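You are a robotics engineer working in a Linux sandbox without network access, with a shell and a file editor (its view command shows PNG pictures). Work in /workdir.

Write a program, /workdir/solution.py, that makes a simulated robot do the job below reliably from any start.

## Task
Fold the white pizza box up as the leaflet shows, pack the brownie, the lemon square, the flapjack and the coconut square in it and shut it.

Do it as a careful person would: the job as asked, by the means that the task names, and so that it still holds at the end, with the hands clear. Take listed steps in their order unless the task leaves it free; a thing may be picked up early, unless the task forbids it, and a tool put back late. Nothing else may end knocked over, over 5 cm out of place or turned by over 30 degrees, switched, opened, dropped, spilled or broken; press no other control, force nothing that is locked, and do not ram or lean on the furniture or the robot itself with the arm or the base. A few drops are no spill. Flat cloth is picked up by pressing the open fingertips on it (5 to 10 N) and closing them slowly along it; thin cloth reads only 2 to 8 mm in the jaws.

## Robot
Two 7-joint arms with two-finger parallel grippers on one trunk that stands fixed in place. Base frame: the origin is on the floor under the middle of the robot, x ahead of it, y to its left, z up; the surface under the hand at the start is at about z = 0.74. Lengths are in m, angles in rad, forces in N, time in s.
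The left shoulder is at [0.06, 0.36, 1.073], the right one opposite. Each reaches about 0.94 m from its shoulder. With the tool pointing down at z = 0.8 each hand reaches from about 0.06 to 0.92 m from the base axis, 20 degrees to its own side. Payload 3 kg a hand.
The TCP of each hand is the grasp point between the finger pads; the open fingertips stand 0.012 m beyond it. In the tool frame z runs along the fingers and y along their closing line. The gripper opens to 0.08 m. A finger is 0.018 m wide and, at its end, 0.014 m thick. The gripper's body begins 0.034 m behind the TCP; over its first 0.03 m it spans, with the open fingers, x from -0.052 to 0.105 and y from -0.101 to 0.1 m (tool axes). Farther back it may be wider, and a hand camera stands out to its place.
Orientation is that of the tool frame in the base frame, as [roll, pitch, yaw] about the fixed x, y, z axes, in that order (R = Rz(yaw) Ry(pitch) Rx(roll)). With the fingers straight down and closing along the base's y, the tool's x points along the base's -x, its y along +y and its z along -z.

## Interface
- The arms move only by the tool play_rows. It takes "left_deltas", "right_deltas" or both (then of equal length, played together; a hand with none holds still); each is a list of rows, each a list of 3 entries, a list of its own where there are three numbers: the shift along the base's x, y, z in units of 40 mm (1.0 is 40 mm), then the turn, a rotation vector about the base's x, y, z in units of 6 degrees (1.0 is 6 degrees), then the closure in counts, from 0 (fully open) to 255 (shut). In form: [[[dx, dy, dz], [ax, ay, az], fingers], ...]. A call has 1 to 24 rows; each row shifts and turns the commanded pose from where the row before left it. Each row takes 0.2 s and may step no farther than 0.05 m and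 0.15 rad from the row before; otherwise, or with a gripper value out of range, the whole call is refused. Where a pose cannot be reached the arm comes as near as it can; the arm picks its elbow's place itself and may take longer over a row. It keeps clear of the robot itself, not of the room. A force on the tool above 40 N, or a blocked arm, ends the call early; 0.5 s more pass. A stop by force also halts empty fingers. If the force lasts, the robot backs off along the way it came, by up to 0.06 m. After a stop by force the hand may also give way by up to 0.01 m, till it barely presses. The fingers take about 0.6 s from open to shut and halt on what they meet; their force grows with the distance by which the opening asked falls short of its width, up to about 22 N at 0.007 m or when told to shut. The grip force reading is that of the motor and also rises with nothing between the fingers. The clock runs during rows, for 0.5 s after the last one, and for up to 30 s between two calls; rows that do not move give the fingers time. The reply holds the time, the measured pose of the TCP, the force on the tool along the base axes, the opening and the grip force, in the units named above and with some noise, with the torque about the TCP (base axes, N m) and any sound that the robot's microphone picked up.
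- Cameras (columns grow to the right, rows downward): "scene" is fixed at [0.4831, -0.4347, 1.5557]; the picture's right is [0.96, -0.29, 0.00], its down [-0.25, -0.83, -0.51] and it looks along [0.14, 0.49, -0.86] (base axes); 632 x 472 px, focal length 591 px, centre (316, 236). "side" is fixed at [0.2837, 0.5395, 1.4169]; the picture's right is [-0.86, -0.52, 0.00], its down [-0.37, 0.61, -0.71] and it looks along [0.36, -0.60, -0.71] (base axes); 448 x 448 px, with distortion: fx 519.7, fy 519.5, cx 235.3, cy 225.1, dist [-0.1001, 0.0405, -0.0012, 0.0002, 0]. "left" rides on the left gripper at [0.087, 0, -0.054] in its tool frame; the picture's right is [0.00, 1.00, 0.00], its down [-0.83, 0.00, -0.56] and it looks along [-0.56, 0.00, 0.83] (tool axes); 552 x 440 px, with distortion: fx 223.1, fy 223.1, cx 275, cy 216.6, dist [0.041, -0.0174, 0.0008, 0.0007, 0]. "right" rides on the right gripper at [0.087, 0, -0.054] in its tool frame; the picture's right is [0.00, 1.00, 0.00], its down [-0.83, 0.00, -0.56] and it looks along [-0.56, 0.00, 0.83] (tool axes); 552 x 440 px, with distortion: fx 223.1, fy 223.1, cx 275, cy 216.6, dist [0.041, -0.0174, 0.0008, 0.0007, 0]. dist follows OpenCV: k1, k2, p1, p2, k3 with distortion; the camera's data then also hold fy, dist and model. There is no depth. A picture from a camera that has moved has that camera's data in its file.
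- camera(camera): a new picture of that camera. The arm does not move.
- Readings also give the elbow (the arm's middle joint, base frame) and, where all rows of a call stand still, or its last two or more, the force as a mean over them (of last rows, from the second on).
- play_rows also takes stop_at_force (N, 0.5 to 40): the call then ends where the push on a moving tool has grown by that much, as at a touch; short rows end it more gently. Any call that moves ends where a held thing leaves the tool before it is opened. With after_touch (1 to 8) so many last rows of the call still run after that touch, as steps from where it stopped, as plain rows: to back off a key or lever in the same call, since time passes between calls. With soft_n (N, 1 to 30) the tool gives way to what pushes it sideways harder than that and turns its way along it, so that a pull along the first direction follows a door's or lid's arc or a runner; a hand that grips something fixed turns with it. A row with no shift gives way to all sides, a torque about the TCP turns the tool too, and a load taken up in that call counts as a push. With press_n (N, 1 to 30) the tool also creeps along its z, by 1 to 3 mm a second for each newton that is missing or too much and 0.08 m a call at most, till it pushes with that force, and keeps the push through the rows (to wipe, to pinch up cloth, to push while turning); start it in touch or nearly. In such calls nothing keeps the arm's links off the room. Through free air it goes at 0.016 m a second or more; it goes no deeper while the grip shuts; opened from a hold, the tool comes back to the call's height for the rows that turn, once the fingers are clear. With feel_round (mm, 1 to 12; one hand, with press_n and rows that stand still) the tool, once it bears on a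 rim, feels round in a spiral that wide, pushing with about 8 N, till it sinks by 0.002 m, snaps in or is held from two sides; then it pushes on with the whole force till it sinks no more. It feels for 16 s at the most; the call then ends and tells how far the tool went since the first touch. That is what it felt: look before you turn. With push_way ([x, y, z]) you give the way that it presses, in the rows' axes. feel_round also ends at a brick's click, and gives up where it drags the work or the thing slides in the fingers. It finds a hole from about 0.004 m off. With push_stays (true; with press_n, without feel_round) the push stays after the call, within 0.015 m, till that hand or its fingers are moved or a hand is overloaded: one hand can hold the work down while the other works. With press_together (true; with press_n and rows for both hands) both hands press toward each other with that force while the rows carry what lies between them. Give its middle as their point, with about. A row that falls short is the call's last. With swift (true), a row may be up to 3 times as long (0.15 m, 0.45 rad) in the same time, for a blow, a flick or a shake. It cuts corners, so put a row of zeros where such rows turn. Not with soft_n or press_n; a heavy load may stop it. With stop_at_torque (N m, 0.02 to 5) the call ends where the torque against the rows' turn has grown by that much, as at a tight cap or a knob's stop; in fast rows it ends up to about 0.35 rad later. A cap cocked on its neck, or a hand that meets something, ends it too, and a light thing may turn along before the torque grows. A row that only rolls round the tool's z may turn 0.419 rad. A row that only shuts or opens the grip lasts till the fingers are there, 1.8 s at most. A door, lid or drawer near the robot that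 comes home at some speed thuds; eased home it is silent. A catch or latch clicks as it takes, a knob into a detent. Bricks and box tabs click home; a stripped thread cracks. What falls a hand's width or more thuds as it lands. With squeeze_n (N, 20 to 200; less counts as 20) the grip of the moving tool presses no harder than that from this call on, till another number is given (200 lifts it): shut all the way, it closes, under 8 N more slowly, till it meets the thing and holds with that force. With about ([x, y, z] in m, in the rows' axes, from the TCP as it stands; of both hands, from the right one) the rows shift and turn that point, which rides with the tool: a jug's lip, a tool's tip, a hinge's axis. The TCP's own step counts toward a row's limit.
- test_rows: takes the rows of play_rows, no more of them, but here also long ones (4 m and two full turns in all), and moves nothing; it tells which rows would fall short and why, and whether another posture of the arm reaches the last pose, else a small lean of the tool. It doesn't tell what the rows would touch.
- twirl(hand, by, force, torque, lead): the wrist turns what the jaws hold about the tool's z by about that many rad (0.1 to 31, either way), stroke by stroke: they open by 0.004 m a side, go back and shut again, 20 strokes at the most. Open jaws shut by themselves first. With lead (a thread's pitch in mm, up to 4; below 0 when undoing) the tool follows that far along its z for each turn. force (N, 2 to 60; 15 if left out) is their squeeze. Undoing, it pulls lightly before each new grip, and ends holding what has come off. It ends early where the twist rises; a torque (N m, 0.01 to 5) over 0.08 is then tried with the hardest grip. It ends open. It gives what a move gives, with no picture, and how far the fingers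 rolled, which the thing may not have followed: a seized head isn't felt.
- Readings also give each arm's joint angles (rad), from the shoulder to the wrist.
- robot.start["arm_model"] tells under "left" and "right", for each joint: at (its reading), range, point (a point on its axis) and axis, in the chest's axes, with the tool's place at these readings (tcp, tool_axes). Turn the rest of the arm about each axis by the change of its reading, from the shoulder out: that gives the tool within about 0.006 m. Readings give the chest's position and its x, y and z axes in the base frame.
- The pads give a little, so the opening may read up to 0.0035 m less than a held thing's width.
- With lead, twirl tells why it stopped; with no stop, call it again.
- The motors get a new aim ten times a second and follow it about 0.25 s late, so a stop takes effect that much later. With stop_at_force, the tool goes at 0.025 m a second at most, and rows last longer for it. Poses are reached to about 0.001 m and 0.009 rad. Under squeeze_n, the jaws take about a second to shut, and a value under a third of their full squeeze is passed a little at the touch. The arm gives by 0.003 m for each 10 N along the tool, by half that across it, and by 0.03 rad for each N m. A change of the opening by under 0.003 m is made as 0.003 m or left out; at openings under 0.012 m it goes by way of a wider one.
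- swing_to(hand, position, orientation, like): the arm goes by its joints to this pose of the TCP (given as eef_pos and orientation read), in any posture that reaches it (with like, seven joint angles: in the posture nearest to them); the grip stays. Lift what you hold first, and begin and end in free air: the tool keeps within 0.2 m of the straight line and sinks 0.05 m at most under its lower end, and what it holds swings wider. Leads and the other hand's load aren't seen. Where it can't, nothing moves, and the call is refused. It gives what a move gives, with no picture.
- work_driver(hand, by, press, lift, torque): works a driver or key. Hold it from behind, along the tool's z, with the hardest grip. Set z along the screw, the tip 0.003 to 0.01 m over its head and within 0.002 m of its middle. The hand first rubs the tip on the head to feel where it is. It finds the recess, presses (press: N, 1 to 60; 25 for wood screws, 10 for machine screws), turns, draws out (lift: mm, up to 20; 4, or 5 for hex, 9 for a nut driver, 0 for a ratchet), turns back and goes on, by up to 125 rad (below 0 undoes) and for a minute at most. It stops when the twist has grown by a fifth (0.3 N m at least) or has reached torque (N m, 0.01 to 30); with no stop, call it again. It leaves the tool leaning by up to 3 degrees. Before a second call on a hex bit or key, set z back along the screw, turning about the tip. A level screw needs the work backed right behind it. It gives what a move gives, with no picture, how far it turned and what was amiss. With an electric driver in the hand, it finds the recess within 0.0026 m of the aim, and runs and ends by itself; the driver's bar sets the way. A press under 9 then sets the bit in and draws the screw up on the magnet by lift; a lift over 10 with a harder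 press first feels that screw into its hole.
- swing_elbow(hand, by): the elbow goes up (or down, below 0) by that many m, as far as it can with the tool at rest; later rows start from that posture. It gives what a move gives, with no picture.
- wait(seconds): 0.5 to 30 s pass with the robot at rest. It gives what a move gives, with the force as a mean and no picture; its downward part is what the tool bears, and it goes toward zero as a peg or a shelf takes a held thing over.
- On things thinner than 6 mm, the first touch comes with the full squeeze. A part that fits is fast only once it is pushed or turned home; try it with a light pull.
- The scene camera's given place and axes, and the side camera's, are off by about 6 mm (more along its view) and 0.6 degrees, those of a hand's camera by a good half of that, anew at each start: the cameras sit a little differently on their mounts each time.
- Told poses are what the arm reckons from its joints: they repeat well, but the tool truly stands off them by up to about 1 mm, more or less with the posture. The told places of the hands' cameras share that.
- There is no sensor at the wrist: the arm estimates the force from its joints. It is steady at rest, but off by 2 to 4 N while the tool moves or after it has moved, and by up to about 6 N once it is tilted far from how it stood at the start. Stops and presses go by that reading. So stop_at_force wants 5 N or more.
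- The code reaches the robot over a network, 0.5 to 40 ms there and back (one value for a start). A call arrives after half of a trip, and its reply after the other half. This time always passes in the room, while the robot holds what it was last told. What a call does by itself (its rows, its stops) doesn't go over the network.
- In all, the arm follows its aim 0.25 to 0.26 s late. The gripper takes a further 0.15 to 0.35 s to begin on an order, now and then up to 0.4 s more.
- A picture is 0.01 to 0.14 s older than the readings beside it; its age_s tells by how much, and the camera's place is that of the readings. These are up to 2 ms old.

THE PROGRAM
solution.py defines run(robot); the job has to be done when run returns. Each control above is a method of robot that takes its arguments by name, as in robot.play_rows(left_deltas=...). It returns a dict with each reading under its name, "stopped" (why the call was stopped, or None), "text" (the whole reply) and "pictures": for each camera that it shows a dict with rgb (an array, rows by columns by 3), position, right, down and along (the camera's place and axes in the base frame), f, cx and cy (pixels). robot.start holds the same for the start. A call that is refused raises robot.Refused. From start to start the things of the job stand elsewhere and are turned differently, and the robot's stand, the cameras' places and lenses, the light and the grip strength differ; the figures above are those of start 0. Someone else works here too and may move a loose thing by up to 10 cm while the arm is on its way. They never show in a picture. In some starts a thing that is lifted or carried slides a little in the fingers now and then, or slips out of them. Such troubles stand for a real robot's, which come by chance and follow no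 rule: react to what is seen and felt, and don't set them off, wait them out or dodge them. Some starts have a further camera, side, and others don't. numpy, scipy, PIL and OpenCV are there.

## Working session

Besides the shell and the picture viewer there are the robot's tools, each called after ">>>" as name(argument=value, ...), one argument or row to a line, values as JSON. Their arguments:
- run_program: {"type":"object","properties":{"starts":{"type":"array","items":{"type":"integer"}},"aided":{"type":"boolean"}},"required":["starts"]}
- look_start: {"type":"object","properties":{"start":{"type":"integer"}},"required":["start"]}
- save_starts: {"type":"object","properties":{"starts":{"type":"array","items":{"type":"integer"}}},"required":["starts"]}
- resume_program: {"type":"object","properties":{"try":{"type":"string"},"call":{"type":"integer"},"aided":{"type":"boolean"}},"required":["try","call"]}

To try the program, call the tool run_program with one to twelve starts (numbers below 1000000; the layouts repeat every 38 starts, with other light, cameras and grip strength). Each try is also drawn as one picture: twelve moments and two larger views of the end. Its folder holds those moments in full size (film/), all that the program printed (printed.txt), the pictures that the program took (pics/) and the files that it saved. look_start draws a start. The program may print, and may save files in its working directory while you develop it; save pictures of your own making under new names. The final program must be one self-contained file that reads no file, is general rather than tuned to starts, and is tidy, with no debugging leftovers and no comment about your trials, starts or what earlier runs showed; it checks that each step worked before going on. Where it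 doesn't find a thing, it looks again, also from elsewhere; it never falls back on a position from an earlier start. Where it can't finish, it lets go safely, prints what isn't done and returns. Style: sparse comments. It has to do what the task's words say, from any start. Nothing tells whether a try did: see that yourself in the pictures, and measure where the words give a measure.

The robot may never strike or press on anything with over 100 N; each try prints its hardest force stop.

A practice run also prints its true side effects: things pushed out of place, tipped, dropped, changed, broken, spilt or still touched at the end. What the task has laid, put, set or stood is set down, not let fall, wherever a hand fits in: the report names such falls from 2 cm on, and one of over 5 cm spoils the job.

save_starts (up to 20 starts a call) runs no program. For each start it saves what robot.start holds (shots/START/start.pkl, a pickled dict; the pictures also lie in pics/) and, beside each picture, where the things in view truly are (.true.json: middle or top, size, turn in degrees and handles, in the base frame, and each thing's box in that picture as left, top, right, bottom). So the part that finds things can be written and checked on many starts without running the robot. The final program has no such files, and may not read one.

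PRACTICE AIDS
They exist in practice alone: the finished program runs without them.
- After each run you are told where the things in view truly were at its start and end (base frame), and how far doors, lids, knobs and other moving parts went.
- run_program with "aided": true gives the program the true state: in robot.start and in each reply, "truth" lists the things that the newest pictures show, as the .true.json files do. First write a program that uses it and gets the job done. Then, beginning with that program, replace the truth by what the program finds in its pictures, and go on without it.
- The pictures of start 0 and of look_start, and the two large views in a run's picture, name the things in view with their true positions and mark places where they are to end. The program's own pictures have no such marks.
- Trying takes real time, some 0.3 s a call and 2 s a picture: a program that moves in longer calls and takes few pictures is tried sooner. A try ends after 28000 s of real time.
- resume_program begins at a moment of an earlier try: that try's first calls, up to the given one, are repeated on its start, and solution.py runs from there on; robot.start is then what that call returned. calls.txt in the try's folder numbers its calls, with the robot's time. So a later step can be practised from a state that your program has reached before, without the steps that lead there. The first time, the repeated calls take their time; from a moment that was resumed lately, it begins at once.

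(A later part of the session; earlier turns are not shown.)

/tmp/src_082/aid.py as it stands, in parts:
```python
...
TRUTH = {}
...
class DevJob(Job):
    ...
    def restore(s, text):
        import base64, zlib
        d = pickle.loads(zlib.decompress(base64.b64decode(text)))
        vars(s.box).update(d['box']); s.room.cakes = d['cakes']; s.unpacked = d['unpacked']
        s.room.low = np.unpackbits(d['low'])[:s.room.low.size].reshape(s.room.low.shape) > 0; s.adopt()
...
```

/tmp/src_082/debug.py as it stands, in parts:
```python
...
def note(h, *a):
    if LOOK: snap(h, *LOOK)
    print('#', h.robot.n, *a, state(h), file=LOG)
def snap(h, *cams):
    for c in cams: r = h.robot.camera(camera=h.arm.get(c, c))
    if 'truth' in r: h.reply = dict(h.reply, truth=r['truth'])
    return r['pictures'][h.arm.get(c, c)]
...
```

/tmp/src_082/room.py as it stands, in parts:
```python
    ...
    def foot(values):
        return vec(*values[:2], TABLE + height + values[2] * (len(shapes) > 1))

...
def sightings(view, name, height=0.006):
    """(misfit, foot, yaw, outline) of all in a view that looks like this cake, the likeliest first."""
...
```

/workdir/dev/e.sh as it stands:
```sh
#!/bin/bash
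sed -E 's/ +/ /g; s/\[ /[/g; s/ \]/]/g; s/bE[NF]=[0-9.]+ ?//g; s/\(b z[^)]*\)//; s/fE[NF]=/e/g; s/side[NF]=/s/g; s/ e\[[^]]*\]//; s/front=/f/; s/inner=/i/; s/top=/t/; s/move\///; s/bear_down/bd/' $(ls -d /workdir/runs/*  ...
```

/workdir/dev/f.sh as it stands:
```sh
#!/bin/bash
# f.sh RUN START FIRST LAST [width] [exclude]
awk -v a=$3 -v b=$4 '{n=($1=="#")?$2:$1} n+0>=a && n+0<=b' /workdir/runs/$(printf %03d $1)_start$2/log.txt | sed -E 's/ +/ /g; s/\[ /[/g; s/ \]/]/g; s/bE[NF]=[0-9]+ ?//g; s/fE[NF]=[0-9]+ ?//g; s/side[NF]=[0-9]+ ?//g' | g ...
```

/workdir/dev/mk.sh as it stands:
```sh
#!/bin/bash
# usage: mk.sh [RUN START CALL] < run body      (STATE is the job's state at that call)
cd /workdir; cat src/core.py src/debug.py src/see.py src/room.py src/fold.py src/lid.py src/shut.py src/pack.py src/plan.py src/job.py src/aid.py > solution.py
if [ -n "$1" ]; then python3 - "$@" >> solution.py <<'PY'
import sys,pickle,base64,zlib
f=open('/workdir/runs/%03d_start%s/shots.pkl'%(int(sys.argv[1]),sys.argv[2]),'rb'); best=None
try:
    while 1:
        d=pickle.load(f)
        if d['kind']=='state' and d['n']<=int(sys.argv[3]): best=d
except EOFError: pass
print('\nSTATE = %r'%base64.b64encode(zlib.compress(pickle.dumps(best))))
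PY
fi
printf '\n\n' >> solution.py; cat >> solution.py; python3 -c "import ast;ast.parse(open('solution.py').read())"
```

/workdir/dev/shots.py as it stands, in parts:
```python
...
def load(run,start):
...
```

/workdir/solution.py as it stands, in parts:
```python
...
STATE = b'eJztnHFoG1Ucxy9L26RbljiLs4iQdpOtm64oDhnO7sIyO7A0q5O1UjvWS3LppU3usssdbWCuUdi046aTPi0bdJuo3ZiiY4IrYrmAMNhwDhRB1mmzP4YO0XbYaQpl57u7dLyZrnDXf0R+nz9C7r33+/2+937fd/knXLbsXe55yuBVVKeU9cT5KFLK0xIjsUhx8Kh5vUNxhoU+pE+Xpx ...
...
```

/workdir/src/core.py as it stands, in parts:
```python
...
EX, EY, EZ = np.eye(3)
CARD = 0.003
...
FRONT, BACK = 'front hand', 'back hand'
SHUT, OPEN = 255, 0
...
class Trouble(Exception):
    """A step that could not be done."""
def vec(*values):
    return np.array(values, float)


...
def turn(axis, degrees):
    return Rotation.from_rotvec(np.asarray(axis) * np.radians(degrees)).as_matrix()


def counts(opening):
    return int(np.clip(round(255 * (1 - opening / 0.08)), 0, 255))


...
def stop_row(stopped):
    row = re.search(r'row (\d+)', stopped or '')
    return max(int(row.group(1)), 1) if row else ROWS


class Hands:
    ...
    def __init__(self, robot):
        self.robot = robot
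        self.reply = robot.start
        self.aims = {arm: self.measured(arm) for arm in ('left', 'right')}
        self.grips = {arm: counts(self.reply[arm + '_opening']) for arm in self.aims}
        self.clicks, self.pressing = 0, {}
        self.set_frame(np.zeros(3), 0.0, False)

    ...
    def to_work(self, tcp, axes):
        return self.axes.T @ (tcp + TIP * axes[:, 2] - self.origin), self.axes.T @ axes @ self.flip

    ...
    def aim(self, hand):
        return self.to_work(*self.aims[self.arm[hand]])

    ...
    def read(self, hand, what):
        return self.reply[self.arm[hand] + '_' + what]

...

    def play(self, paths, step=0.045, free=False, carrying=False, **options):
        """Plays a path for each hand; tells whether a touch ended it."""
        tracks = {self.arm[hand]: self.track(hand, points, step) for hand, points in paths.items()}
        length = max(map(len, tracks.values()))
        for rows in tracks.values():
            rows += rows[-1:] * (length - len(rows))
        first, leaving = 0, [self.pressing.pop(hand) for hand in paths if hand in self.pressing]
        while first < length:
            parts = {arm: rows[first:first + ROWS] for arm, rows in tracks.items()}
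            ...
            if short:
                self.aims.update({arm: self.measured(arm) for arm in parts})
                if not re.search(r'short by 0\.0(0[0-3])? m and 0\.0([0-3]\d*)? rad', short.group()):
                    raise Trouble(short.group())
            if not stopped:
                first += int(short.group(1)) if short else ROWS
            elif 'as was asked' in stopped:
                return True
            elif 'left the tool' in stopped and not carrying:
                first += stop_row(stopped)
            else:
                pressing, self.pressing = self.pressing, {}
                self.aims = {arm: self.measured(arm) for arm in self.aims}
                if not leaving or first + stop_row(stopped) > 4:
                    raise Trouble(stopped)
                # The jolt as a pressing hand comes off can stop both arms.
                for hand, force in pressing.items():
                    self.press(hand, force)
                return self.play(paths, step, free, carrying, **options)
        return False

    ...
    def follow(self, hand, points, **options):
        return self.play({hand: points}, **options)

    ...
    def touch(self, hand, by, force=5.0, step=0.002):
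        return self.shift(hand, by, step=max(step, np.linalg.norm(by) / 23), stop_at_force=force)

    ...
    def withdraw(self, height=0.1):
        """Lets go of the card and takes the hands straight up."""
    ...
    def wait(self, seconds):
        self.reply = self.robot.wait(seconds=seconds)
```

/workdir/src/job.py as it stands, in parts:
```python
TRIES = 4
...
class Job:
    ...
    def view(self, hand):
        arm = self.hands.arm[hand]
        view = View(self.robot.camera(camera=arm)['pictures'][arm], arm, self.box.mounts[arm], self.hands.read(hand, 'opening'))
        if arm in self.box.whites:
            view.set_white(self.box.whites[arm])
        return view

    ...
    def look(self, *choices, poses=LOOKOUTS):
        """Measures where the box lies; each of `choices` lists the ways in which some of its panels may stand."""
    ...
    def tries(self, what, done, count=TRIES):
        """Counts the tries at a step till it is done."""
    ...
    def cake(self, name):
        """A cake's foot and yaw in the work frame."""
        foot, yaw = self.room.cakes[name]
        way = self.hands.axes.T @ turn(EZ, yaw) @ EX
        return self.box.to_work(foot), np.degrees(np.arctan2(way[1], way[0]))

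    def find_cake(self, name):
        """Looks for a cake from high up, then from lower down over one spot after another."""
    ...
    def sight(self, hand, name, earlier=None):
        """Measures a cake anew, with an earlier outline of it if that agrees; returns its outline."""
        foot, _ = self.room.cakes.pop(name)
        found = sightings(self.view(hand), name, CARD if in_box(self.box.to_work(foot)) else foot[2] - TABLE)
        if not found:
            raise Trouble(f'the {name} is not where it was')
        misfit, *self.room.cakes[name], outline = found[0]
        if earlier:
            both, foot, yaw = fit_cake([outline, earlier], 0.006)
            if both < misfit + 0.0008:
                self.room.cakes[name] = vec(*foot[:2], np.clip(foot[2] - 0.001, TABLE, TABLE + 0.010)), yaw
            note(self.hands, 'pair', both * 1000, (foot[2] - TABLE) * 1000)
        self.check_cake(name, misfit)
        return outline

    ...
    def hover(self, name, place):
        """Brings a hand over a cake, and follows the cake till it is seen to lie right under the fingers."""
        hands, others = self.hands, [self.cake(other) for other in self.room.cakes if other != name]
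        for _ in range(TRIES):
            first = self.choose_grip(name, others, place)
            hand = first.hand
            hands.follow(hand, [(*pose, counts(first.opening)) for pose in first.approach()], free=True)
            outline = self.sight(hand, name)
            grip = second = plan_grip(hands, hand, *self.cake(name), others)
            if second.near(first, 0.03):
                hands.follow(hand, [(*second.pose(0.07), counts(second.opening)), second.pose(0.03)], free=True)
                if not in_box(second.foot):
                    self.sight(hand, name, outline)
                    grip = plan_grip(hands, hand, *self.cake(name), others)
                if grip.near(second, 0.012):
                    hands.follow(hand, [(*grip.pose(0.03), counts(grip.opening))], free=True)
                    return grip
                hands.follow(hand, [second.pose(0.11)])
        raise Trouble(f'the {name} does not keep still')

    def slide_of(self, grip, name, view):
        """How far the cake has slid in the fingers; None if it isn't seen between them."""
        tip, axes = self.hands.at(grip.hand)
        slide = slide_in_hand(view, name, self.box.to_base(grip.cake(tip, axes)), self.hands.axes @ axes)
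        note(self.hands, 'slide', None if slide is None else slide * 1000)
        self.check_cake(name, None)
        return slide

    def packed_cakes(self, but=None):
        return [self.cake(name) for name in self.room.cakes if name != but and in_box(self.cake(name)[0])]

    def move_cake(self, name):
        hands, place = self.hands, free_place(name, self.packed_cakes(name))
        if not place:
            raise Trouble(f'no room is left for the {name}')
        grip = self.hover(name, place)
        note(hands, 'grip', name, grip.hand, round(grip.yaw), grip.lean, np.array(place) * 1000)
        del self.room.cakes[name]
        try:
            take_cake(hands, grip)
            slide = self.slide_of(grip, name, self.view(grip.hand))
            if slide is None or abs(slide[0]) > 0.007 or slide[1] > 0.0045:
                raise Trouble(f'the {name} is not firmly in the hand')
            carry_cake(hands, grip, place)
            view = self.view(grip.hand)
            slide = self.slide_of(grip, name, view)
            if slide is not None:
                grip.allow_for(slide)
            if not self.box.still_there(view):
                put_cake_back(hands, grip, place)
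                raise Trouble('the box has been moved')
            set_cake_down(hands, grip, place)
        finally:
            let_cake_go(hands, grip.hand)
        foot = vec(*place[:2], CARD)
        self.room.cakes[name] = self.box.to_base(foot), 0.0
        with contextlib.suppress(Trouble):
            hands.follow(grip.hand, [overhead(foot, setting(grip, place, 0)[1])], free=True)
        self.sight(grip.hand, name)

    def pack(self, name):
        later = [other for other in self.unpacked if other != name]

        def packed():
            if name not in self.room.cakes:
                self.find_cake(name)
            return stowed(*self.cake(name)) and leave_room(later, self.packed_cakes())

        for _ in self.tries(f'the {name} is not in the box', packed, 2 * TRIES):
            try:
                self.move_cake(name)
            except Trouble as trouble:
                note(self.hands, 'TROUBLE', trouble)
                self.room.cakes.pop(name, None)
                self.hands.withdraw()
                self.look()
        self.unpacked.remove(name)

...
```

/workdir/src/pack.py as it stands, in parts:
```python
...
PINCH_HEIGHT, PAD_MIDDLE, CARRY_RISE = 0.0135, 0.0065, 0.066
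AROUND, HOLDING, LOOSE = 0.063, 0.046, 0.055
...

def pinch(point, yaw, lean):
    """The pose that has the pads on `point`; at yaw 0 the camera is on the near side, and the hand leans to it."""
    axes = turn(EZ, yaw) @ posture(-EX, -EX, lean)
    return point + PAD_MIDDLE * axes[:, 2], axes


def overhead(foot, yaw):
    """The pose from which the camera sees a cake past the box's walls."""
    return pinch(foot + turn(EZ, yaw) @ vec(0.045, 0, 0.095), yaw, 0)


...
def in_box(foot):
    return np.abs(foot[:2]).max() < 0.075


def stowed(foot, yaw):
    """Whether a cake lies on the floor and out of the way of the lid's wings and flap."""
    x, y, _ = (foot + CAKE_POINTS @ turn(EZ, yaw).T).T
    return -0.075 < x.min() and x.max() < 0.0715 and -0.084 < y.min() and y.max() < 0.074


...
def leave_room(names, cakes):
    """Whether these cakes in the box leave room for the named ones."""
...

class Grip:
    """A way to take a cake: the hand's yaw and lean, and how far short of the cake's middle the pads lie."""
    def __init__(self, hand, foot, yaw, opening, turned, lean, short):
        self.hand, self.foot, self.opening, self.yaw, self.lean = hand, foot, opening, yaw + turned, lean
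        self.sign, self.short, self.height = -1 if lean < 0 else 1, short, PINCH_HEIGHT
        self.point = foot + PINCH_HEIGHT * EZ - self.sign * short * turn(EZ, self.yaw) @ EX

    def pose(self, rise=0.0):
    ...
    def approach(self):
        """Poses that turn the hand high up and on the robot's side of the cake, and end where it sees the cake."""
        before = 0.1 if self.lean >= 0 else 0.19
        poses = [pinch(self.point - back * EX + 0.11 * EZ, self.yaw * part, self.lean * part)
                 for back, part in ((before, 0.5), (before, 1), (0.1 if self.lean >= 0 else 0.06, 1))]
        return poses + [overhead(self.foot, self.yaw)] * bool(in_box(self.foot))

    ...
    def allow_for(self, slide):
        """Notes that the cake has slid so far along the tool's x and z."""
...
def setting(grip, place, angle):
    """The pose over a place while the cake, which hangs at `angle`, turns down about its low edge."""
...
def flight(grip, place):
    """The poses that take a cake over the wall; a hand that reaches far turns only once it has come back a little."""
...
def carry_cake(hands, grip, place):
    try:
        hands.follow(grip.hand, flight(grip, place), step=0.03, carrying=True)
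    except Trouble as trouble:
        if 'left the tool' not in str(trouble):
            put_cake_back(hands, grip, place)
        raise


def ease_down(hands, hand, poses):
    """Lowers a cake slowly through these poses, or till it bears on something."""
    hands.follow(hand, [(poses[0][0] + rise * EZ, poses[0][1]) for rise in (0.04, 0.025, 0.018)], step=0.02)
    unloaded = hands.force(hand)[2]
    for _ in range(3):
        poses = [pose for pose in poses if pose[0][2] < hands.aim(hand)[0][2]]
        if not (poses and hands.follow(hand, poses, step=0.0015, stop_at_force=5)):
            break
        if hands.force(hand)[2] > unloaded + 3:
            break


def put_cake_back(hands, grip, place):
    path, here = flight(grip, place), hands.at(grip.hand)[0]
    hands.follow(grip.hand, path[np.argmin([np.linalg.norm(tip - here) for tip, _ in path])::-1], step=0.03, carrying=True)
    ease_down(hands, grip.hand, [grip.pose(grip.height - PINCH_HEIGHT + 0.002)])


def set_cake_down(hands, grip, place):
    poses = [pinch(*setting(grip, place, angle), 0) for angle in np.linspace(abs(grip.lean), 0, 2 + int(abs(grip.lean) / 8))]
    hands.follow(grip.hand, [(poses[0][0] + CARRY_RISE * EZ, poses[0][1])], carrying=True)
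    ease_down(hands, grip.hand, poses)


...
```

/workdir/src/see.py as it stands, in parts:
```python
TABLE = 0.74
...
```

>>> resume_program(
  try="083_start64",
  call=298,
  aided=true,
)

```text
start 64: the program ran to its end; ended at 528 s after 5 calls; force stops 0; side effects: bake lemon is still touched; picture: runs/087_start64/film.png
truly, at the start (base frame, m): white pizza box middle [0.586, -0.096, 0.741], turned 172.0 degrees; brownie middle [0.795, 0.097, 0.759], turned -94.0 degrees; white pizza box inside top [0.586, -0.098, 0.743], turned 172.0 degrees; lemon square middle [0.791, 0.015, 0.759], turned -90.0 degrees; flapjack middle [0.787, -0.066, 0.759], turned -96.0 degrees; coconut square middle [0.783, -0.148, 0.759], turned -92.0 degrees; white pizza box right lid wing middle [0.46, -0.3, 0.741], turned to 0.0 degrees (shut 90.0, open 0.0); white pizza box lid middle [0.555, -0.311, 0.741], turned to 0.0 degrees (shut 90.0, open 0.0); white pizza box right back ear middle [0.466, -0.191, 0.741], turned to 0.0 degrees (shut 90.0, open 0.0); white pizza box lid flap middle [0.541, -0.41, 0.741], turned to 0.0 degrees (shut 90.0, open 0.0); white pizza box back wall middle [0.57, -0.206, 0.741], turned to -0.0 degrees (shut 90.0, open 0.0); blue lolly stick middle [0.563, 0.277, 0.797], turned -90.0 degrees; purple lolly stick middle [0.638, 0.277, 0.797], turned -90.0 degrees; white pizza box left lid wing middle [0.65, -0.327, 0.741], turned to 0.0 degrees (shut 90.0, open 0.0); white pizza box inner wall middle [0.609, 0.067, 0.741], turned to 0.0 degrees (shut 90.0, open 0.0); white pizza box right front ear middle [0.497, 0.03, 0.741], turned to -0.0 degrees (shut 90.0, open 0.0)
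truly, at the end (base frame, m): white pizza box middle [0.528, -0.047, 0.741], turned -176.0 degrees; brownie middle [0.546, -0.094, 0.754], turned -177.0 degrees; white pizza box inside top [0.528, -0.048, 0.743], turned -176.0 degrees; lemon square middle [0.608, -0.034, 0.818], turned -88.0 degrees; flapjack middle [0.787, -0.066, 0.759], turned -96.0 degrees; coconut square middle [0.783, -0.148, 0.759], turned -92.0 degrees; white pizza box left side middle [0.61, -0.041, 0.766], turned to 88.5 degrees (shut 90.0, open 0.0); white pizza box left back ear middle [0.588, -0.126, 0.766], turned to 89.7 degrees (shut 90.0, open 0.0); white pizza box wall top middle [0.522, 0.037, 0.79], turned to 78.9 degrees (shut 90.0, open 0.0); white pizza box inner wall middle [0.523, 0.033, 0.767], turned to 100.1 degrees (shut 90.0, open 0.0); white pizza box front wall middle [0.522, 0.04, 0.766], turned to 89.5 degrees (shut 90.0, open 0.0); white pizza box back wall middle [0.535, -0.157, 0.743], turned to 2.9 degrees (shut 90.0, open 0.0); white pizza box right back ear middle [0.478, -0.134, 0.766], turned to 89.0 degrees (shut 90.0, open 0.0); white pizza box right side middle [0.446, -0.052, 0.766], turned to 88.7 degrees (shut 90.0, open 0.0); narrow platter middle [0.789, -0.025, 0.744], turned -93.0 degrees; white pizza box left lid wing middle [0.618, -0.261, 0.761], turned to 92.2 degrees (shut 90.0, open 0.0)
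truly, parts that move: white pizza box right lid wing turns from 90 (shut) to 0 (open) degrees: 0 at the start, 0 to 95.1 on the way, 95.1 at the end; white pizza box lid turns from 90 (shut) to 0 (open) degrees: 0 at the start, -3.7 to 0 on the way, -3.7 at the end; white pizza box right back ear turns from 90 (shut) to 0 (open) degrees: 0 at the start, 0 to 89 on the way, 89 at the end; white pizza box lid flap turns from 90 (shut) to 0 (open) degrees: 0 at the start, 0 to 0 on the way, 0 at the end; white pizza box back wall turns from 90 (shut) to 0 (open) degrees: -0 at the start, -0 to 2.9 on the way, 2.9 at the end; white pizza box left lid wing turns from 90 (shut) to 0 (open) degrees: 0 at the start, 0 to 92.2 on the way, 92.2 at the end; white pizza box inner wall turns from 90 (shut) to 0 (open) degrees: 0 at the start, 0 to 100.1 on the way, 100.1 at the end; white pizza box right front ear turns from 90 (shut) to 0 (open) degrees: -0 at the start, -0 to -0 on the way, -0 at the end
<run_path>.Trouble: stopped in row 14 (left hand): the held thing left the tool; the commanded pose is now the measured one
```

```bash
cd /workdir; dev/e.sh 200
```

```text
fly 510.9 [-40.8 -18.3 78.6] [-2.7 0.3 3.4] 5 0.0464 3.1 None
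fly 515.7 [268.3 46.4 76.7] [-3.7 0.5 2.3] 0 0.0464 3.8 None
fly 520.4 [-40.5 -18.1 77.9] [-3.1 0.1 2.1] 5 0.0464 3.6 None
fly 525.2 [268.2 46.3 76.1] [-3.7 -0.4 1.9] 0 0.0464 2.8 None
# EXC [('1897', 'run'), ('218', 'follow'), ('191', 'play')] <run_path>.Trouble: stopped in row 14 (left hand): the held thing left the tool; the commanded pose is now the measured one
# 5 end box[-1 0 1] -176 t0 s88 t79 i100 f90 back=3 s89 wingF=92 
```

```bash
cd /workdir; dev/f.sh 82 44 302 330 170 'pair|turns_at' | sed -E 's/box\[.*//; s/\((b|f) z[^)]*\)//; s/ e\[[^]]*\]//g' | grep -E 'CAKE|carry|grip|let_'| head -5; grep -A3 '^377 ' runs/082_start46/log.txt | cut -c1-130; python3 - <<'E'
exec(open('/workdir/dev/shots.py').read())
import pickle
def shots(p):
    f=open(p,'rb')
    try:
        while 1: yield pickle.load(f)
    except EOFError: pass
for d in shots('/workdir/runs/083_start64/shots.pkl'):
    if d['kind']=='shot' and 296<d['n']<310: print(d['n'], d['truth']['lemon square']['centre'], d['truth']['lemon square']['yaw'], np.round(d['tool']['left'][0],3))
E
```

```text
302 506s carry_cake/move_cake B[157.4 -8.5 76.8] F[-0.6 -1.7 1.4] o46.1  stopped in row 9 (right hand): the held thing left the tool; the 
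303 507s let_cake_go/move_cake B[156.9 -8.6 76.6] F[-0.7 -0.5 0.8] o55.0  
304 508s let_cake_go/move_cake B[156.9 -8.6 76.5] F[-0.9 -0.7 0.9] o55.0  
# 318 CAKE lemon at [179.7 -10.3 11.] tilt 0 err [-6.5 -1.5 6.] -1 misfit 0.4
# 321 CAKE lemon at [179.7 -10.3 11.] tilt 0 err [-3.2 -0.6 1.8] -1 misfit 1.0
377 603s carry_cake/move_cake B[ 286.3 -104.1   46.9] e[0. 0. 0.] F[-0.7 -0.2 -0.2] o46.0 (f z287.6 F[ 0  0 -1]) stopped in row 1 
378 604s let_cake_go/move_cake B[ 286.4 -104.2   47.4] e[ 0.1 -0.1  0.5] F[-0.4 -0.2  0.1] o55.4 (f z287.6 F[ 0  0 -1])    box[-2 
379 605s let_cake_go/move_cake B[ 285.8 -104.3   75.3] e[-0.2 -0.1  0.1] F[ 0.5  0.6 -0.2] o55.4 (f z287.6 F[ 0 -1 -1])    box[-2 
# 379 TROUBLE stopped in row 1 (right hand): the held thing left the tool; the commanded pose is now the measured one box[-2 -2  1
298 [0.791, 0.015, 0.77] -90.0 [0.8 0.  0.8]
305 [0.645, -0.025, 0.751] -88.0 [0.5 0.  0.9]
306 [0.645, -0.025, 0.751] -88.0 [0.5 0.  0.9]
```

```bash
cd /workdir
grep -hE '^# .*CAKE .* hand' runs/08[23]_*/log.txt runs/079_*/log.txt | sed -E 's/.*at \[ *([-0-9.]+) .*/\1/' | awk '$1>80' | sort -n | head -5 | tr '\n' ' '
python3 - <<'E'
s=open('src/core.py').read()
s=s.replace("def play(self, paths, step=0.045, free=False, carrying=False, **options):","def play(self, paths, step=0.045, free=False, **options):")
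s=s.replace("""            elif 'left the tool' in stopped and not carrying:
                first += stop_row(stopped)
""","""            elif 'left the tool' in stopped:
                first, self.slipped = first + stop_row(stopped) - 1, True
""")
s=s.replace("return self.play(paths, step, free, carrying, **options)","return self.play(paths, step, free, **options)")
s=s.replace("self.clicks, self.pressing = 0, {}","self.clicks, self.slipped, self.pressing = 0, False, {}")
open('src/core.py','w').write(s)

s=open('src/pack.py').read()
s=s.replace('''def stowed(foot, yaw):''','''def by_wall(foot):
    return np.abs(foot[:2]).max() < 0.15


def stowed(foot, yaw):''')
s=s.replace('''        self.sign, self.short, self.height = -1 if lean < 0 else 1, short, PINCH_HEIGHT
        self.point = foot + PINCH_HEIGHT * EZ - self.sign * short * turn(EZ, self.yaw) @ EX
''','''        self.sign, self.short = -1 if lean < 0 else 1, short
        self.height = PINCH_HEIGHT + by_wall(foot) * max(CARD - foot[2], 0)
        self.point = foot + self.height * EZ - self.sign * short * turn(EZ, self.yaw) @ EX
''')
s=s.replace("return poses + [overhead(self.foot, self.yaw)] * bool(in_box(self.foot))","return poses + [overhead(self.foot, self.yaw)] * bool(by_wall(self.foot))")
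s=s.replace('''        hands.follow(grip.hand, flight(grip, place), step=0.03, carrying=True)
    except Trouble as trouble:
        if 'left the tool' not in str(trouble):
            put_cake_back(hands, grip, place)
        raise
''','''        hands.follow(grip.hand, flight(grip, place), step=0.03)
    except Trouble:
        put_cake_back(hands, grip, place)
        raise
''')
s=s.replace('''    hands.follow(hand, [(poses[0][0] + rise * EZ, poses[0][1]) for rise in (0.04, 0.025, 0.018)], step=0.02)
    unloaded''','''    hands.slipped = False
    hands.follow(hand, [(poses[0][0] + rise * EZ, poses[0][1]) for rise in (CARRY_RISE, 0.04, 0.025, 0.018)], step=0.02)
    if hands.slipped:
        raise Slip('a cake has slipped in the fingers')
    unloaded''')
s=s.replace("for tip, _ in path])::-1], step=0.03, carrying=True)","for tip, _ in path])::-1], step=0.03)")
s=s.replace('''    poses = [pinch(*setting(grip, place, angle), 0) for angle in np.linspace(abs(grip.lean), 0, 2 + int(abs(grip.lean) / 8))]
    hands.follow(grip.hand, [(poses[0][0] + CARRY_RISE * EZ, poses[0][1])], carrying=True)
    ease_down(hands, grip.hand, poses)
''','''    angles = np.linspace(abs(grip.lean), 0, 2 + int(abs(grip.lean) / 8))
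    ease_down(hands, grip.hand, [pinch(*setting(grip, place, angle), 0) for angle in angles])
''')
s=s.replace('''

def pinch(point, yaw, lean):''','''

class Slip(Trouble):
    """A cake may have fallen out of the fingers."""


def pinch(point, yaw, lean):''')
open('src/pack.py','w').write(s)

s=open('src/job.py').read()
s=s.replace('''        found = sightings(self.view(hand), name, CARD if in_box(self.box.to_work(foot)) else foot[2] - TABLE)
''','''        spot = self.box.to_work(foot)
        found = sightings(self.view(hand), name, CARD * in_box(spot) if by_wall(spot) else spot[2])
''')
s=s.replace("if not in_box(second.foot):","if not by_wall(second.foot):")
s=s.replace('''            if slide is not None:
                grip.allow_for(slide)
''','''            if slide is None:
                hands.touch(grip.hand, -0.03 * EZ)
                raise Slip(f'the {name} has slipped out')
            grip.allow_for(slide)
''')
s=s.replace('''        later = [other for other in self.unpacked if other != name]

        def packed():
            if name not in self.room.cakes:
                self.find_cake(name)
            return stowed(*self.cake(name)) and leave_room(later, self.packed_cakes())

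        for _ in self.tries(f'the {name} is not in the box', packed, 2 * TRIES):
            try:
                self.move_cake(name)
            except Trouble as trouble:
                note(self.hands, 'TROUBLE', trouble)
''','''        later, fallen = [other for other in self.unpacked if other != name], False

        def packed():
            if name not in self.room.cakes:
                self.find_cake(name)
            return not fallen and stowed(*self.cake(name)) and leave_room(later, self.packed_cakes())

        for _ in self.tries(f'the {name} is not in the box', packed, 2 * TRIES):
            fallen = False
            try:
                self.move_cake(name)
            except Trouble as trouble:
                note(self.hands, 'TROUBLE', trouble)
                fallen = isinstance(trouble, Slip)
''')
open('src/job.py','w').write(s)
E
grep -n "carrying" src/*.py; sed -n '/def to_work/,/^$/p;/def still_there/,/^$/p' src/see.py
```

```text
179.6 194.8 207.4 218. 229.7     def to_work(self, points):
        axes, origin = frame(self.place, self.mirrored)
        return (points - origin) @ axes

    def still_there(self, view):
        expected, (_, picked, *_) = self.matches(view, BLANK.fold(self.angles), 6)
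        print('# there', len(picked), expected, file=LOG)
        return len(picked) >= 0.2 * expected
```

```bash
cd /workdir; cat > dev/drop.py <<'E'
@guarded
def run(j):
    j.restore(STATE); hands=j.hands; arm=hands.arm[FRONT]
    hands.grips[arm]=counts(HOLDING)
    grip=Grip(FRONT, vec(0.268,0.0464,0.008), -3, AROUND, 0, 5, 0); place=(-0.042,-0.018,False)
    for X,Y in DROPS:
        hands.follow(FRONT, [flight(grip,place)[0], pinch(vec(X,Y,0.0825),YAW,0)], step=0.03)
        hands.follow(FRONT, [(hands.aim(FRONT)[0],None,counts(0.06))]); hands.wait(1)
        snap(hands, FRONT); t=TRUTH['lemon square']; note(hands,'DROPPED', j.box.to_work(vec(*t['centre']))*1000, t['tilt'], t['yaw'])
    j.room.cakes.pop('lemon square',None); hands.withdraw(); j.look()
    real=j.find_cake
    j.find_cake('lemon square')
    try: j.move_cake('lemon square')
    except Trouble as e:
        note(hands,'TROUBLE',e); j.room.cakes.pop('lemon square',None); hands.withdraw(); j.look()
    j.pack('lemon square')
E
(echo "DROPS=[(0.117,0.014)]; YAW=-20"; cat dev/drop.py) | dev/mk.sh 83 64 298
```

```text
(no output)
```

>>> resume_program(
  try="083_start64",
  call=298,
  aided=true,
)

```text
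start 64: the program ran to its end; ended at 790 s after 245 calls; force stops 0; side effects: none; picture: runs/088_start64/film.png
truly, at the start (base frame, m): white pizza box middle [0.586, -0.096, 0.741], turned 172.0 degrees; brownie middle [0.795, 0.097, 0.759], turned -94.0 degrees; white pizza box inside top [0.586, -0.098, 0.743], turned 172.0 degrees; lemon square middle [0.791, 0.015, 0.759], turned -90.0 degrees; flapjack middle [0.787, -0.066, 0.759], turned -96.0 degrees; coconut square middle [0.783, -0.148, 0.759], turned -92.0 degrees; white pizza box right lid wing middle [0.46, -0.3, 0.741], turned to 0.0 degrees (shut 90.0, open 0.0); white pizza box lid middle [0.555, -0.311, 0.741], turned to 0.0 degrees (shut 90.0, open 0.0); white pizza box right back ear middle [0.466, -0.191, 0.741], turned to 0.0 degrees (shut 90.0, open 0.0); white pizza box lid flap middle [0.541, -0.41, 0.741], turned to 0.0 degrees (shut 90.0, open 0.0); white pizza box back wall middle [0.57, -0.206, 0.741], turned to -0.0 degrees (shut 90.0, open 0.0); blue lolly stick middle [0.563, 0.277, 0.797], turned -90.0 degrees; purple lolly stick middle [0.638, 0.277, 0.797], turned -90.0 degrees; white pizza box left lid wing middle [0.65, -0.327, 0.741], turned to 0.0 degrees (shut 90.0, open 0.0); white pizza box inner wall middle [0.609, 0.067, 0.741], turned to 0.0 degrees (shut 90.0, open 0.0); white pizza box right front ear middle [0.497, 0.03, 0.741], turned to -0.0 degrees (shut 90.0, open 0.0)
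truly, at the end (base frame, m): white pizza box middle [0.528, -0.047, 0.741], turned -176.0 degrees; brownie middle [0.546, -0.094, 0.754], turned -177.0 degrees; white pizza box inside top [0.528, -0.048, 0.743], turned -176.0 degrees; lemon square middle [0.64, -0.033, 0.751], turned -98.0 degrees; flapjack middle [0.787, -0.066, 0.759], turned -96.0 degrees; coconut square middle [0.783, -0.148, 0.759], turned -92.0 degrees; purple lolly stick middle [0.638, 0.277, 0.797], turned -90.0 degrees; blue lolly stick middle [0.563, 0.277, 0.797], turned -90.0 degrees; yellow lolly stick middle [0.638, 0.353, 0.797], turned -90.0 degrees; orange lolly stick middle [0.563, 0.353, 0.797], turned -90.0 degrees; green lolly stick middle [0.713, 0.277, 0.797], turned -90.0 degrees; red lolly stick middle [0.713, 0.353, 0.797], turned -90.0 degrees; stick holder middle [0.638, 0.315, 0.769], turned -90.0 degrees; white pizza box left lid wing middle [0.618, -0.261, 0.761], turned to 92.2 degrees (shut 90.0, open 0.0); white pizza box lid flap middle [0.547, -0.354, 0.758], turned to 58.2 degrees (shut 90.0, open 0.0); white pizza box right lid wing middle [0.466, -0.271, 0.761], turned to 95.1 degrees (shut 90.0, open 0.0)
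truly, parts that move: white pizza box right lid wing turns from 90 (shut) to 0 (open) degrees: 0 at the start, 0 to 95.1 on the way, 95.1 at the end; white pizza box lid turns from 90 (shut) to 0 (open) degrees: 0 at the start, -3.7 to 0 on the way, -3.7 at the end; white pizza box right back ear turns from 90 (shut) to 0 (open) degrees: 0 at the start, 0 to 89 on the way, 89 at the end; white pizza box lid flap turns from 90 (shut) to 0 (open) degrees: 0 at the start, 0 to 58.2 on the way, 58.2 at the end; white pizza box back wall turns from 90 (shut) to 0 (open) degrees: -0 at the start, -0 to 2.9 on the way, 2.9 at the end; white pizza box left lid wing turns from 90 (shut) to 0 (open) degrees: 0 at the start, 0 to 92.2 on the way, 92.2 at the end; white pizza box inner wall turns from 90 (shut) to 0 (open) degrees: 0 at the start, 0 to 100.1 on the way, 100.1 at the end; white pizza box right front ear turns from 90 (shut) to 0 (open) degrees: -0 at the start, -0 to 89.6 on the way, 89.6 at the end
<run_path>.Trouble: the lemon square is not in the box
```

```bash
cd /workdir; dev/e.sh 140 | grep '^#' | sed -E 's/box\[.*//' | grep -v there
```

```text
# 4 DROPPED [113.6 15.3 11.] 0 -105.0 
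# 9 LOOK [] 516s share 0.88 err [1.4 0.1 -0.7] {} [25, 28]
# 18 CAKE lemon at [113.6 15.4 11.] tilt 0 err [-1.3 -1.3 0.] 2 misfit 0.9
# 21 grip lemon square back hand -16 0 [-42. -18. 0.] 
# 28 slide None 
# 28 CAKE lemon at [112.5 13.5 22.] tilt 0 hand [112.7 13.3 21.2]
# 30 TROUBLE the lemon square is not firmly in the hand 
# 38 LOOK [] 550s share 0.89 err [1.5 0.1 -0.8] {} [22, 21]
# 46 CAKE lemon at [112.5 13.5 11.] tilt 0 err [0.6 -0.8 0.] 2 misfit 0.5
# 49 grip lemon square back hand -15 0 [-42. -18. 0.] 
# 56 slide None 
# 56 CAKE lemon at [112.4 12.5 23.] tilt 0 hand [113. 12.6 22.]
# 58 TROUBLE the lemon square is not firmly in the hand 
# 64 LOOK [] 582s share 0.88 err [1.6 0.1 -0.7] {} [21, 17]
# 72 CAKE lemon at [112.3 12.5 11.] tilt 0 err [1. -0.3 0.] 0 misfit 0.3
# 75 grip lemon square back hand -16 0 [-42. -18. 0.] 
# 82 slide None 
# 82 CAKE lemon at [112.3 12.5 23.] tilt 0 hand [113.2 12.5 22.]
# 84 TROUBLE the lemon square is not firmly in the hand 
# 90 LOOK [] 611s share 0.89 err [1.1 0.1 -0.7] {} [20, 13]
# 99 CAKE lemon at [112.8 13.4 11.] tilt 0 err [-0.2 -1.3 0.] 2 misfit 0.7
# 102 grip lemon square back hand -15 0 [-42. -18. 0.] 
# 109 slide None 
# 109 CAKE lemon at [112.7 11.4 17.] tilt 2 hand [112. 11.8 22.3]
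# 111 TROUBLE the lemon square is not firmly in the hand 
# 119 LOOK [] 647s share 0.88 err [1.5 0. -0.7] {} [23, 20]
# 126 CAKE lemon at [112.4 11.6 11.] tilt 0 err [-0. -0.5 0.] 1 misfit 0.5
# 129 grip lemon square back hand -13 0 [-42. -18. 0.] 
# 136 slide None 
# 136 CAKE lemon at [111.4 11.7 22.] tilt 0 hand [112.2 11.3 21.7]
# 138 TROUBLE the lemon square is not firmly in the hand 
# 143 LOOK [] 674s share 0.88 err [1.4 0.5 -0.7] {} [22, 17]
# 150 CAKE lemon at [112.4 11. 11.] tilt 0 err [-0.5 -1.1 0.] 1 misfit 0.8
# 153 grip lemon square back hand -13 0 [-42. -18. 0.] 
# 160 slide None 
# 160 CAKE lemon at [111.4 10.1 22.] tilt 0 hand [111.2 9.9 21.4]
# 162 TROUBLE the lemon square is not firmly in the hand 
# 167 LOOK [] 701s share 0.88 err [1.2 0.2 -0.7] {} [21, 13]
# 174 CAKE lemon at [111.5 10.5 11.] tilt 0 err [-0.3 -0.3 0.] 1 misfit 0.5
# 177 grip lemon square back hand -12 0 [-42. -18. 0.] 
# 184 slide None 
# 184 CAKE lemon at [110.5 9.5 23.] tilt 0 hand [111.1 9.7 22.6]
# 186 TROUBLE the lemon square is not firmly in the hand 
# 193 LOOK [] 731s share 0.88 err [1.2 -0. -0.7] {} [20, 20]
# 200 CAKE lemon at [110.6 9.6 11.] tilt 0 err [0.5 -1.1 0.] 2 misfit 0.9
# 203 grip lemon square back hand -11 0 [-42. -18. 0.] 
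# 210 slide None 
# 210 CAKE lemon at [111.5 7.6 23.] tilt 0 hand [111. 8.2 22.4]
# 212 TROUBLE the lemon square is not firmly in the hand 
# 217 LOOK [] 757s share 0.88 err [1.4 0.2 -0.7] {} [21, 16]
# 224 CAKE lemon at [111.2 7.4 11.] tilt 0 err [-0. -0.4 0.] 1 misfit 0.6
# 227 grip lemon square back hand -10 0 [-42. -18. 0.] 
# 234 slide None 
# 234 CAKE lemon at [111.2 7.4 23.] tilt 0 hand [111.9 7.3 22.4]
# 236 TROUBLE the lemon square is not firmly in the hand 
# 242 LOOK [] 787s share 0.90 err [1.1 0.1 -0.7] {} [23, 14]
# EXC [('1917', 'run'), ('1774', 'pack'), ('1596', 'tries')] <run_path>.Trouble: the lemon square is not in the box
# 245 end 
```

```bash
cd /workdir; python3 - <<'E'
s=open('src/job.py').read()
old='''            slide = self.slide_of(grip, name, self.view(grip.hand))
            if slide is None or abs(slide[0]) > 0.007 or slide[1] > 0.0045:
                raise Trouble(f'the {name} is not firmly in the hand')
'''
new='''            # Next to a wall the camera does not see the held cake before it is lifted.
            slide = np.zeros(2) if by_wall(grip.foot) else self.slide_of(grip, name, self.view(grip.hand))
            if slide is None or abs(slide[0]) > 0.007 or slide[1] > 0.0045:
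                raise Trouble(f'the {name} is not firmly in the hand')
'''
assert old in s
open('src/job.py','w').write(s.replace(old,new))
E
cat > dev/drop.py <<'E'
@guarded
def run(j):
    j.restore(STATE); hands=j.hands; arm=hands.arm[FRONT]
    hands.grips[arm]=counts(HOLDING)
    grip=Grip(FRONT, vec(0.268,0.0464,0.008), -3, AROUND, 0, 5, 0); place=(-0.042,-0.018,False)
    name='lemon square'; drops=list(DROPS)
    def drop(hand):
        X,Y,YAW=drops.pop(0)
        hands.follow(hand, [(vec(*hands.aim(hand)[0][:2],0.076),), pinch(vec(X,Y,0.0825),YAW,0)], step=0.03)
        hands.follow(hand, [(hands.aim(hand)[0],None,counts(0.06))]); hands.wait(1)
        snap(hands, hand); t=TRUTH[name]; note(hands,'DROPPED', j.box.to_work(vec(*t['centre']))*1000, t['tilt'], t['yaw'])
        hands.follow(hand, [(hands.aim(hand)[0],None,counts(0.046))])
    real=carry_cake
    def carry(hands, grip, place):
        if drops: drop(grip.hand)
        real(hands, grip, place)
    globals()['carry_cake']=carry
    drop(FRONT)
    j.room.cakes.pop(name,None); hands.withdraw(); j.look()
    j.pack(name)
E
(echo "DROPS=[(0.117,0.014,-20),(-0.03,0.03,25),(0.098,0.03,0)]"; cat dev/drop.py) | dev/mk.sh 83 64 298
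```

```text
(no output)
```

>>> resume_program(
  try="083_start64",
  call=298,
  aided=true,
)

```text
start 64: the program ran to its end; ended at 643 s after 107 calls; force stops 0; side effects: bake lemon was dropped, not set down; lemon square was let fall 6 cm into its place; picture: runs/089_start64/film.png
truly, at the start (base frame, m): white pizza box middle [0.586, -0.096, 0.741], turned 172.0 degrees; brownie middle [0.795, 0.097, 0.759], turned -94.0 degrees; white pizza box inside top [0.586, -0.098, 0.743], turned 172.0 degrees; lemon square middle [0.791, 0.015, 0.759], turned -90.0 degrees; flapjack middle [0.787, -0.066, 0.759], turned -96.0 degrees; coconut square middle [0.783, -0.148, 0.759], turned -92.0 degrees; white pizza box right lid wing middle [0.46, -0.3, 0.741], turned to 0.0 degrees (shut 90.0, open 0.0); white pizza box lid middle [0.555, -0.311, 0.741], turned to 0.0 degrees (shut 90.0, open 0.0); white pizza box right back ear middle [0.466, -0.191, 0.741], turned to 0.0 degrees (shut 90.0, open 0.0); white pizza box lid flap middle [0.541, -0.41, 0.741], turned to 0.0 degrees (shut 90.0, open 0.0); white pizza box back wall middle [0.57, -0.206, 0.741], turned to -0.0 degrees (shut 90.0, open 0.0); blue lolly stick middle [0.563, 0.277, 0.797], turned -90.0 degrees; purple lolly stick middle [0.638, 0.277, 0.797], turned -90.0 degrees; white pizza box left lid wing middle [0.65, -0.327, 0.741], turned to 0.0 degrees (shut 90.0, open 0.0); white pizza box inner wall middle [0.609, 0.067, 0.741], turned to 0.0 degrees (shut 90.0, open 0.0); white pizza box right front ear middle [0.497, 0.03, 0.741], turned to -0.0 degrees (shut 90.0, open 0.0)
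truly, at the end (base frame, m): white pizza box middle [0.528, -0.047, 0.741], turned -176.0 degrees; brownie middle [0.546, -0.094, 0.754], turned -177.0 degrees; white pizza box inside top [0.528, -0.048, 0.743], turned -176.0 degrees; lemon square middle [0.488, -0.067, 0.754], turned -87.0 degrees; flapjack middle [0.787, -0.066, 0.759], turned -96.0 degrees; coconut square middle [0.783, -0.148, 0.759], turned -92.0 degrees; white pizza box left side middle [0.61, -0.041, 0.766], turned to 88.5 degrees (shut 90.0, open 0.0); white pizza box left back ear middle [0.588, -0.126, 0.766], turned to 89.7 degrees (shut 90.0, open 0.0); white pizza box wall top middle [0.522, 0.037, 0.79], turned to 78.9 degrees (shut 90.0, open 0.0); white pizza box right back ear middle [0.478, -0.134, 0.766], turned to 89.0 degrees (shut 90.0, open 0.0); white pizza box right side middle [0.446, -0.052, 0.766], turned to 88.6 degrees (shut 90.0, open 0.0); white pizza box inner wall middle [0.523, 0.033, 0.767], turned to 100.1 degrees (shut 90.0, open 0.0); white pizza box front wall middle [0.522, 0.04, 0.766], turned to 89.5 degrees (shut 90.0, open 0.0); white pizza box back wall middle [0.535, -0.157, 0.743], turned to 2.9 degrees (shut 90.0, open 0.0); white pizza box right front ear middle [0.47, 0.033, 0.766], turned to 89.6 degrees (shut 90.0, open 0.0); white pizza box lid middle [0.541, -0.262, 0.743], turned to -3.7 degrees (shut 90.0, open 0.0)
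truly, parts that move: white pizza box right lid wing turns from 90 (shut) to 0 (open) degrees: 0 at the start, 0 to 95.1 on the way, 95.1 at the end; white pizza box lid turns from 90 (shut) to 0 (open) degrees: 0 at the start, -3.7 to 0 on the way, -3.7 at the end; white pizza box right back ear turns from 90 (shut) to 0 (open) degrees: 0 at the start, 0 to 89 on the way, 89 at the end; white pizza box lid flap turns from 90 (shut) to 0 (open) degrees: 0 at the start, 0 to 58.2 on the way, 58.2 at the end; white pizza box back wall turns from 90 (shut) to 0 (open) degrees: -0 at the start, -0 to 2.9 on the way, 2.9 at the end; white pizza box left lid wing turns from 90 (shut) to 0 (open) degrees: 0 at the start, 0 to 92.2 on the way, 92.2 at the end; white pizza box inner wall turns from 90 (shut) to 0 (open) degrees: 0 at the start, 0 to 100.1 on the way, 100.1 at the end; white pizza box right front ear turns from 90 (shut) to 0 (open) degrees: -0 at the start, -0 to 89.6 on the way, 89.6 at the end
```

```bash
cd /workdir; dev/e.sh 140 | grep '^#' | sed -E 's/box\[.*//' | grep -vE 'there|LOOK' | head -50
```

```text
# 4 DROPPED [112.5 14.4 11.] 0 -102.0 
# 20 CAKE lemon at [112.6 14.2 11.] tilt 0 err [-0.4 -1.8 0.] 1 misfit 1.4
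# 23 grip lemon square back hand -14 0 [-42. -18. 0.] 
# 33 DROPPED [-29.8 29.3 14.] 0 -62.0 
# 36 slide None 
# 36 CAKE lemon at [-29.8 29.3 14.] tilt 0 hand [-42.2 -18.5 78.7]
# 39 TROUBLE the lemon square has slipped out 
# 54 CAKE lemon at [-30. 29.6 14.] tilt 0 err [-1.8 0.8 0.] 0 misfit 0.4
# 58 CAKE lemon at [-30. 29.6 14.] tilt 0 err [-0.3 0.9 0.] 0 misfit 0.3
# 61 grip lemon square back hand 25 0 [-42. -18. 0.] 
# 71 DROPPED [111.3 29.7 11.] 0 -87.0 
# 74 slide None 
# 74 CAKE lemon at [111.3 29.7 11.] tilt 0 hand [-56.4 -17.9 76.2]
# 77 TROUBLE the lemon square has slipped out 
# 90 CAKE lemon at [111.6 29.4 11.] tilt 0 err [0.3 0.2 0.] 0 misfit 0.5
# 93 grip lemon square back hand 0 0 [-42. -18. 0.] 
# 101 slide [0. -1.] 
# 101 CAKE lemon at [-42.4 -17.7 80.] tilt 0 hand [-42.4 -17.6 78.7]
# 107 CAKE lemon at [-42.4 -17.7 14.] tilt 0 err [0.1 -0.8 0.] 0 misfit 0.4
# 107 end 
```

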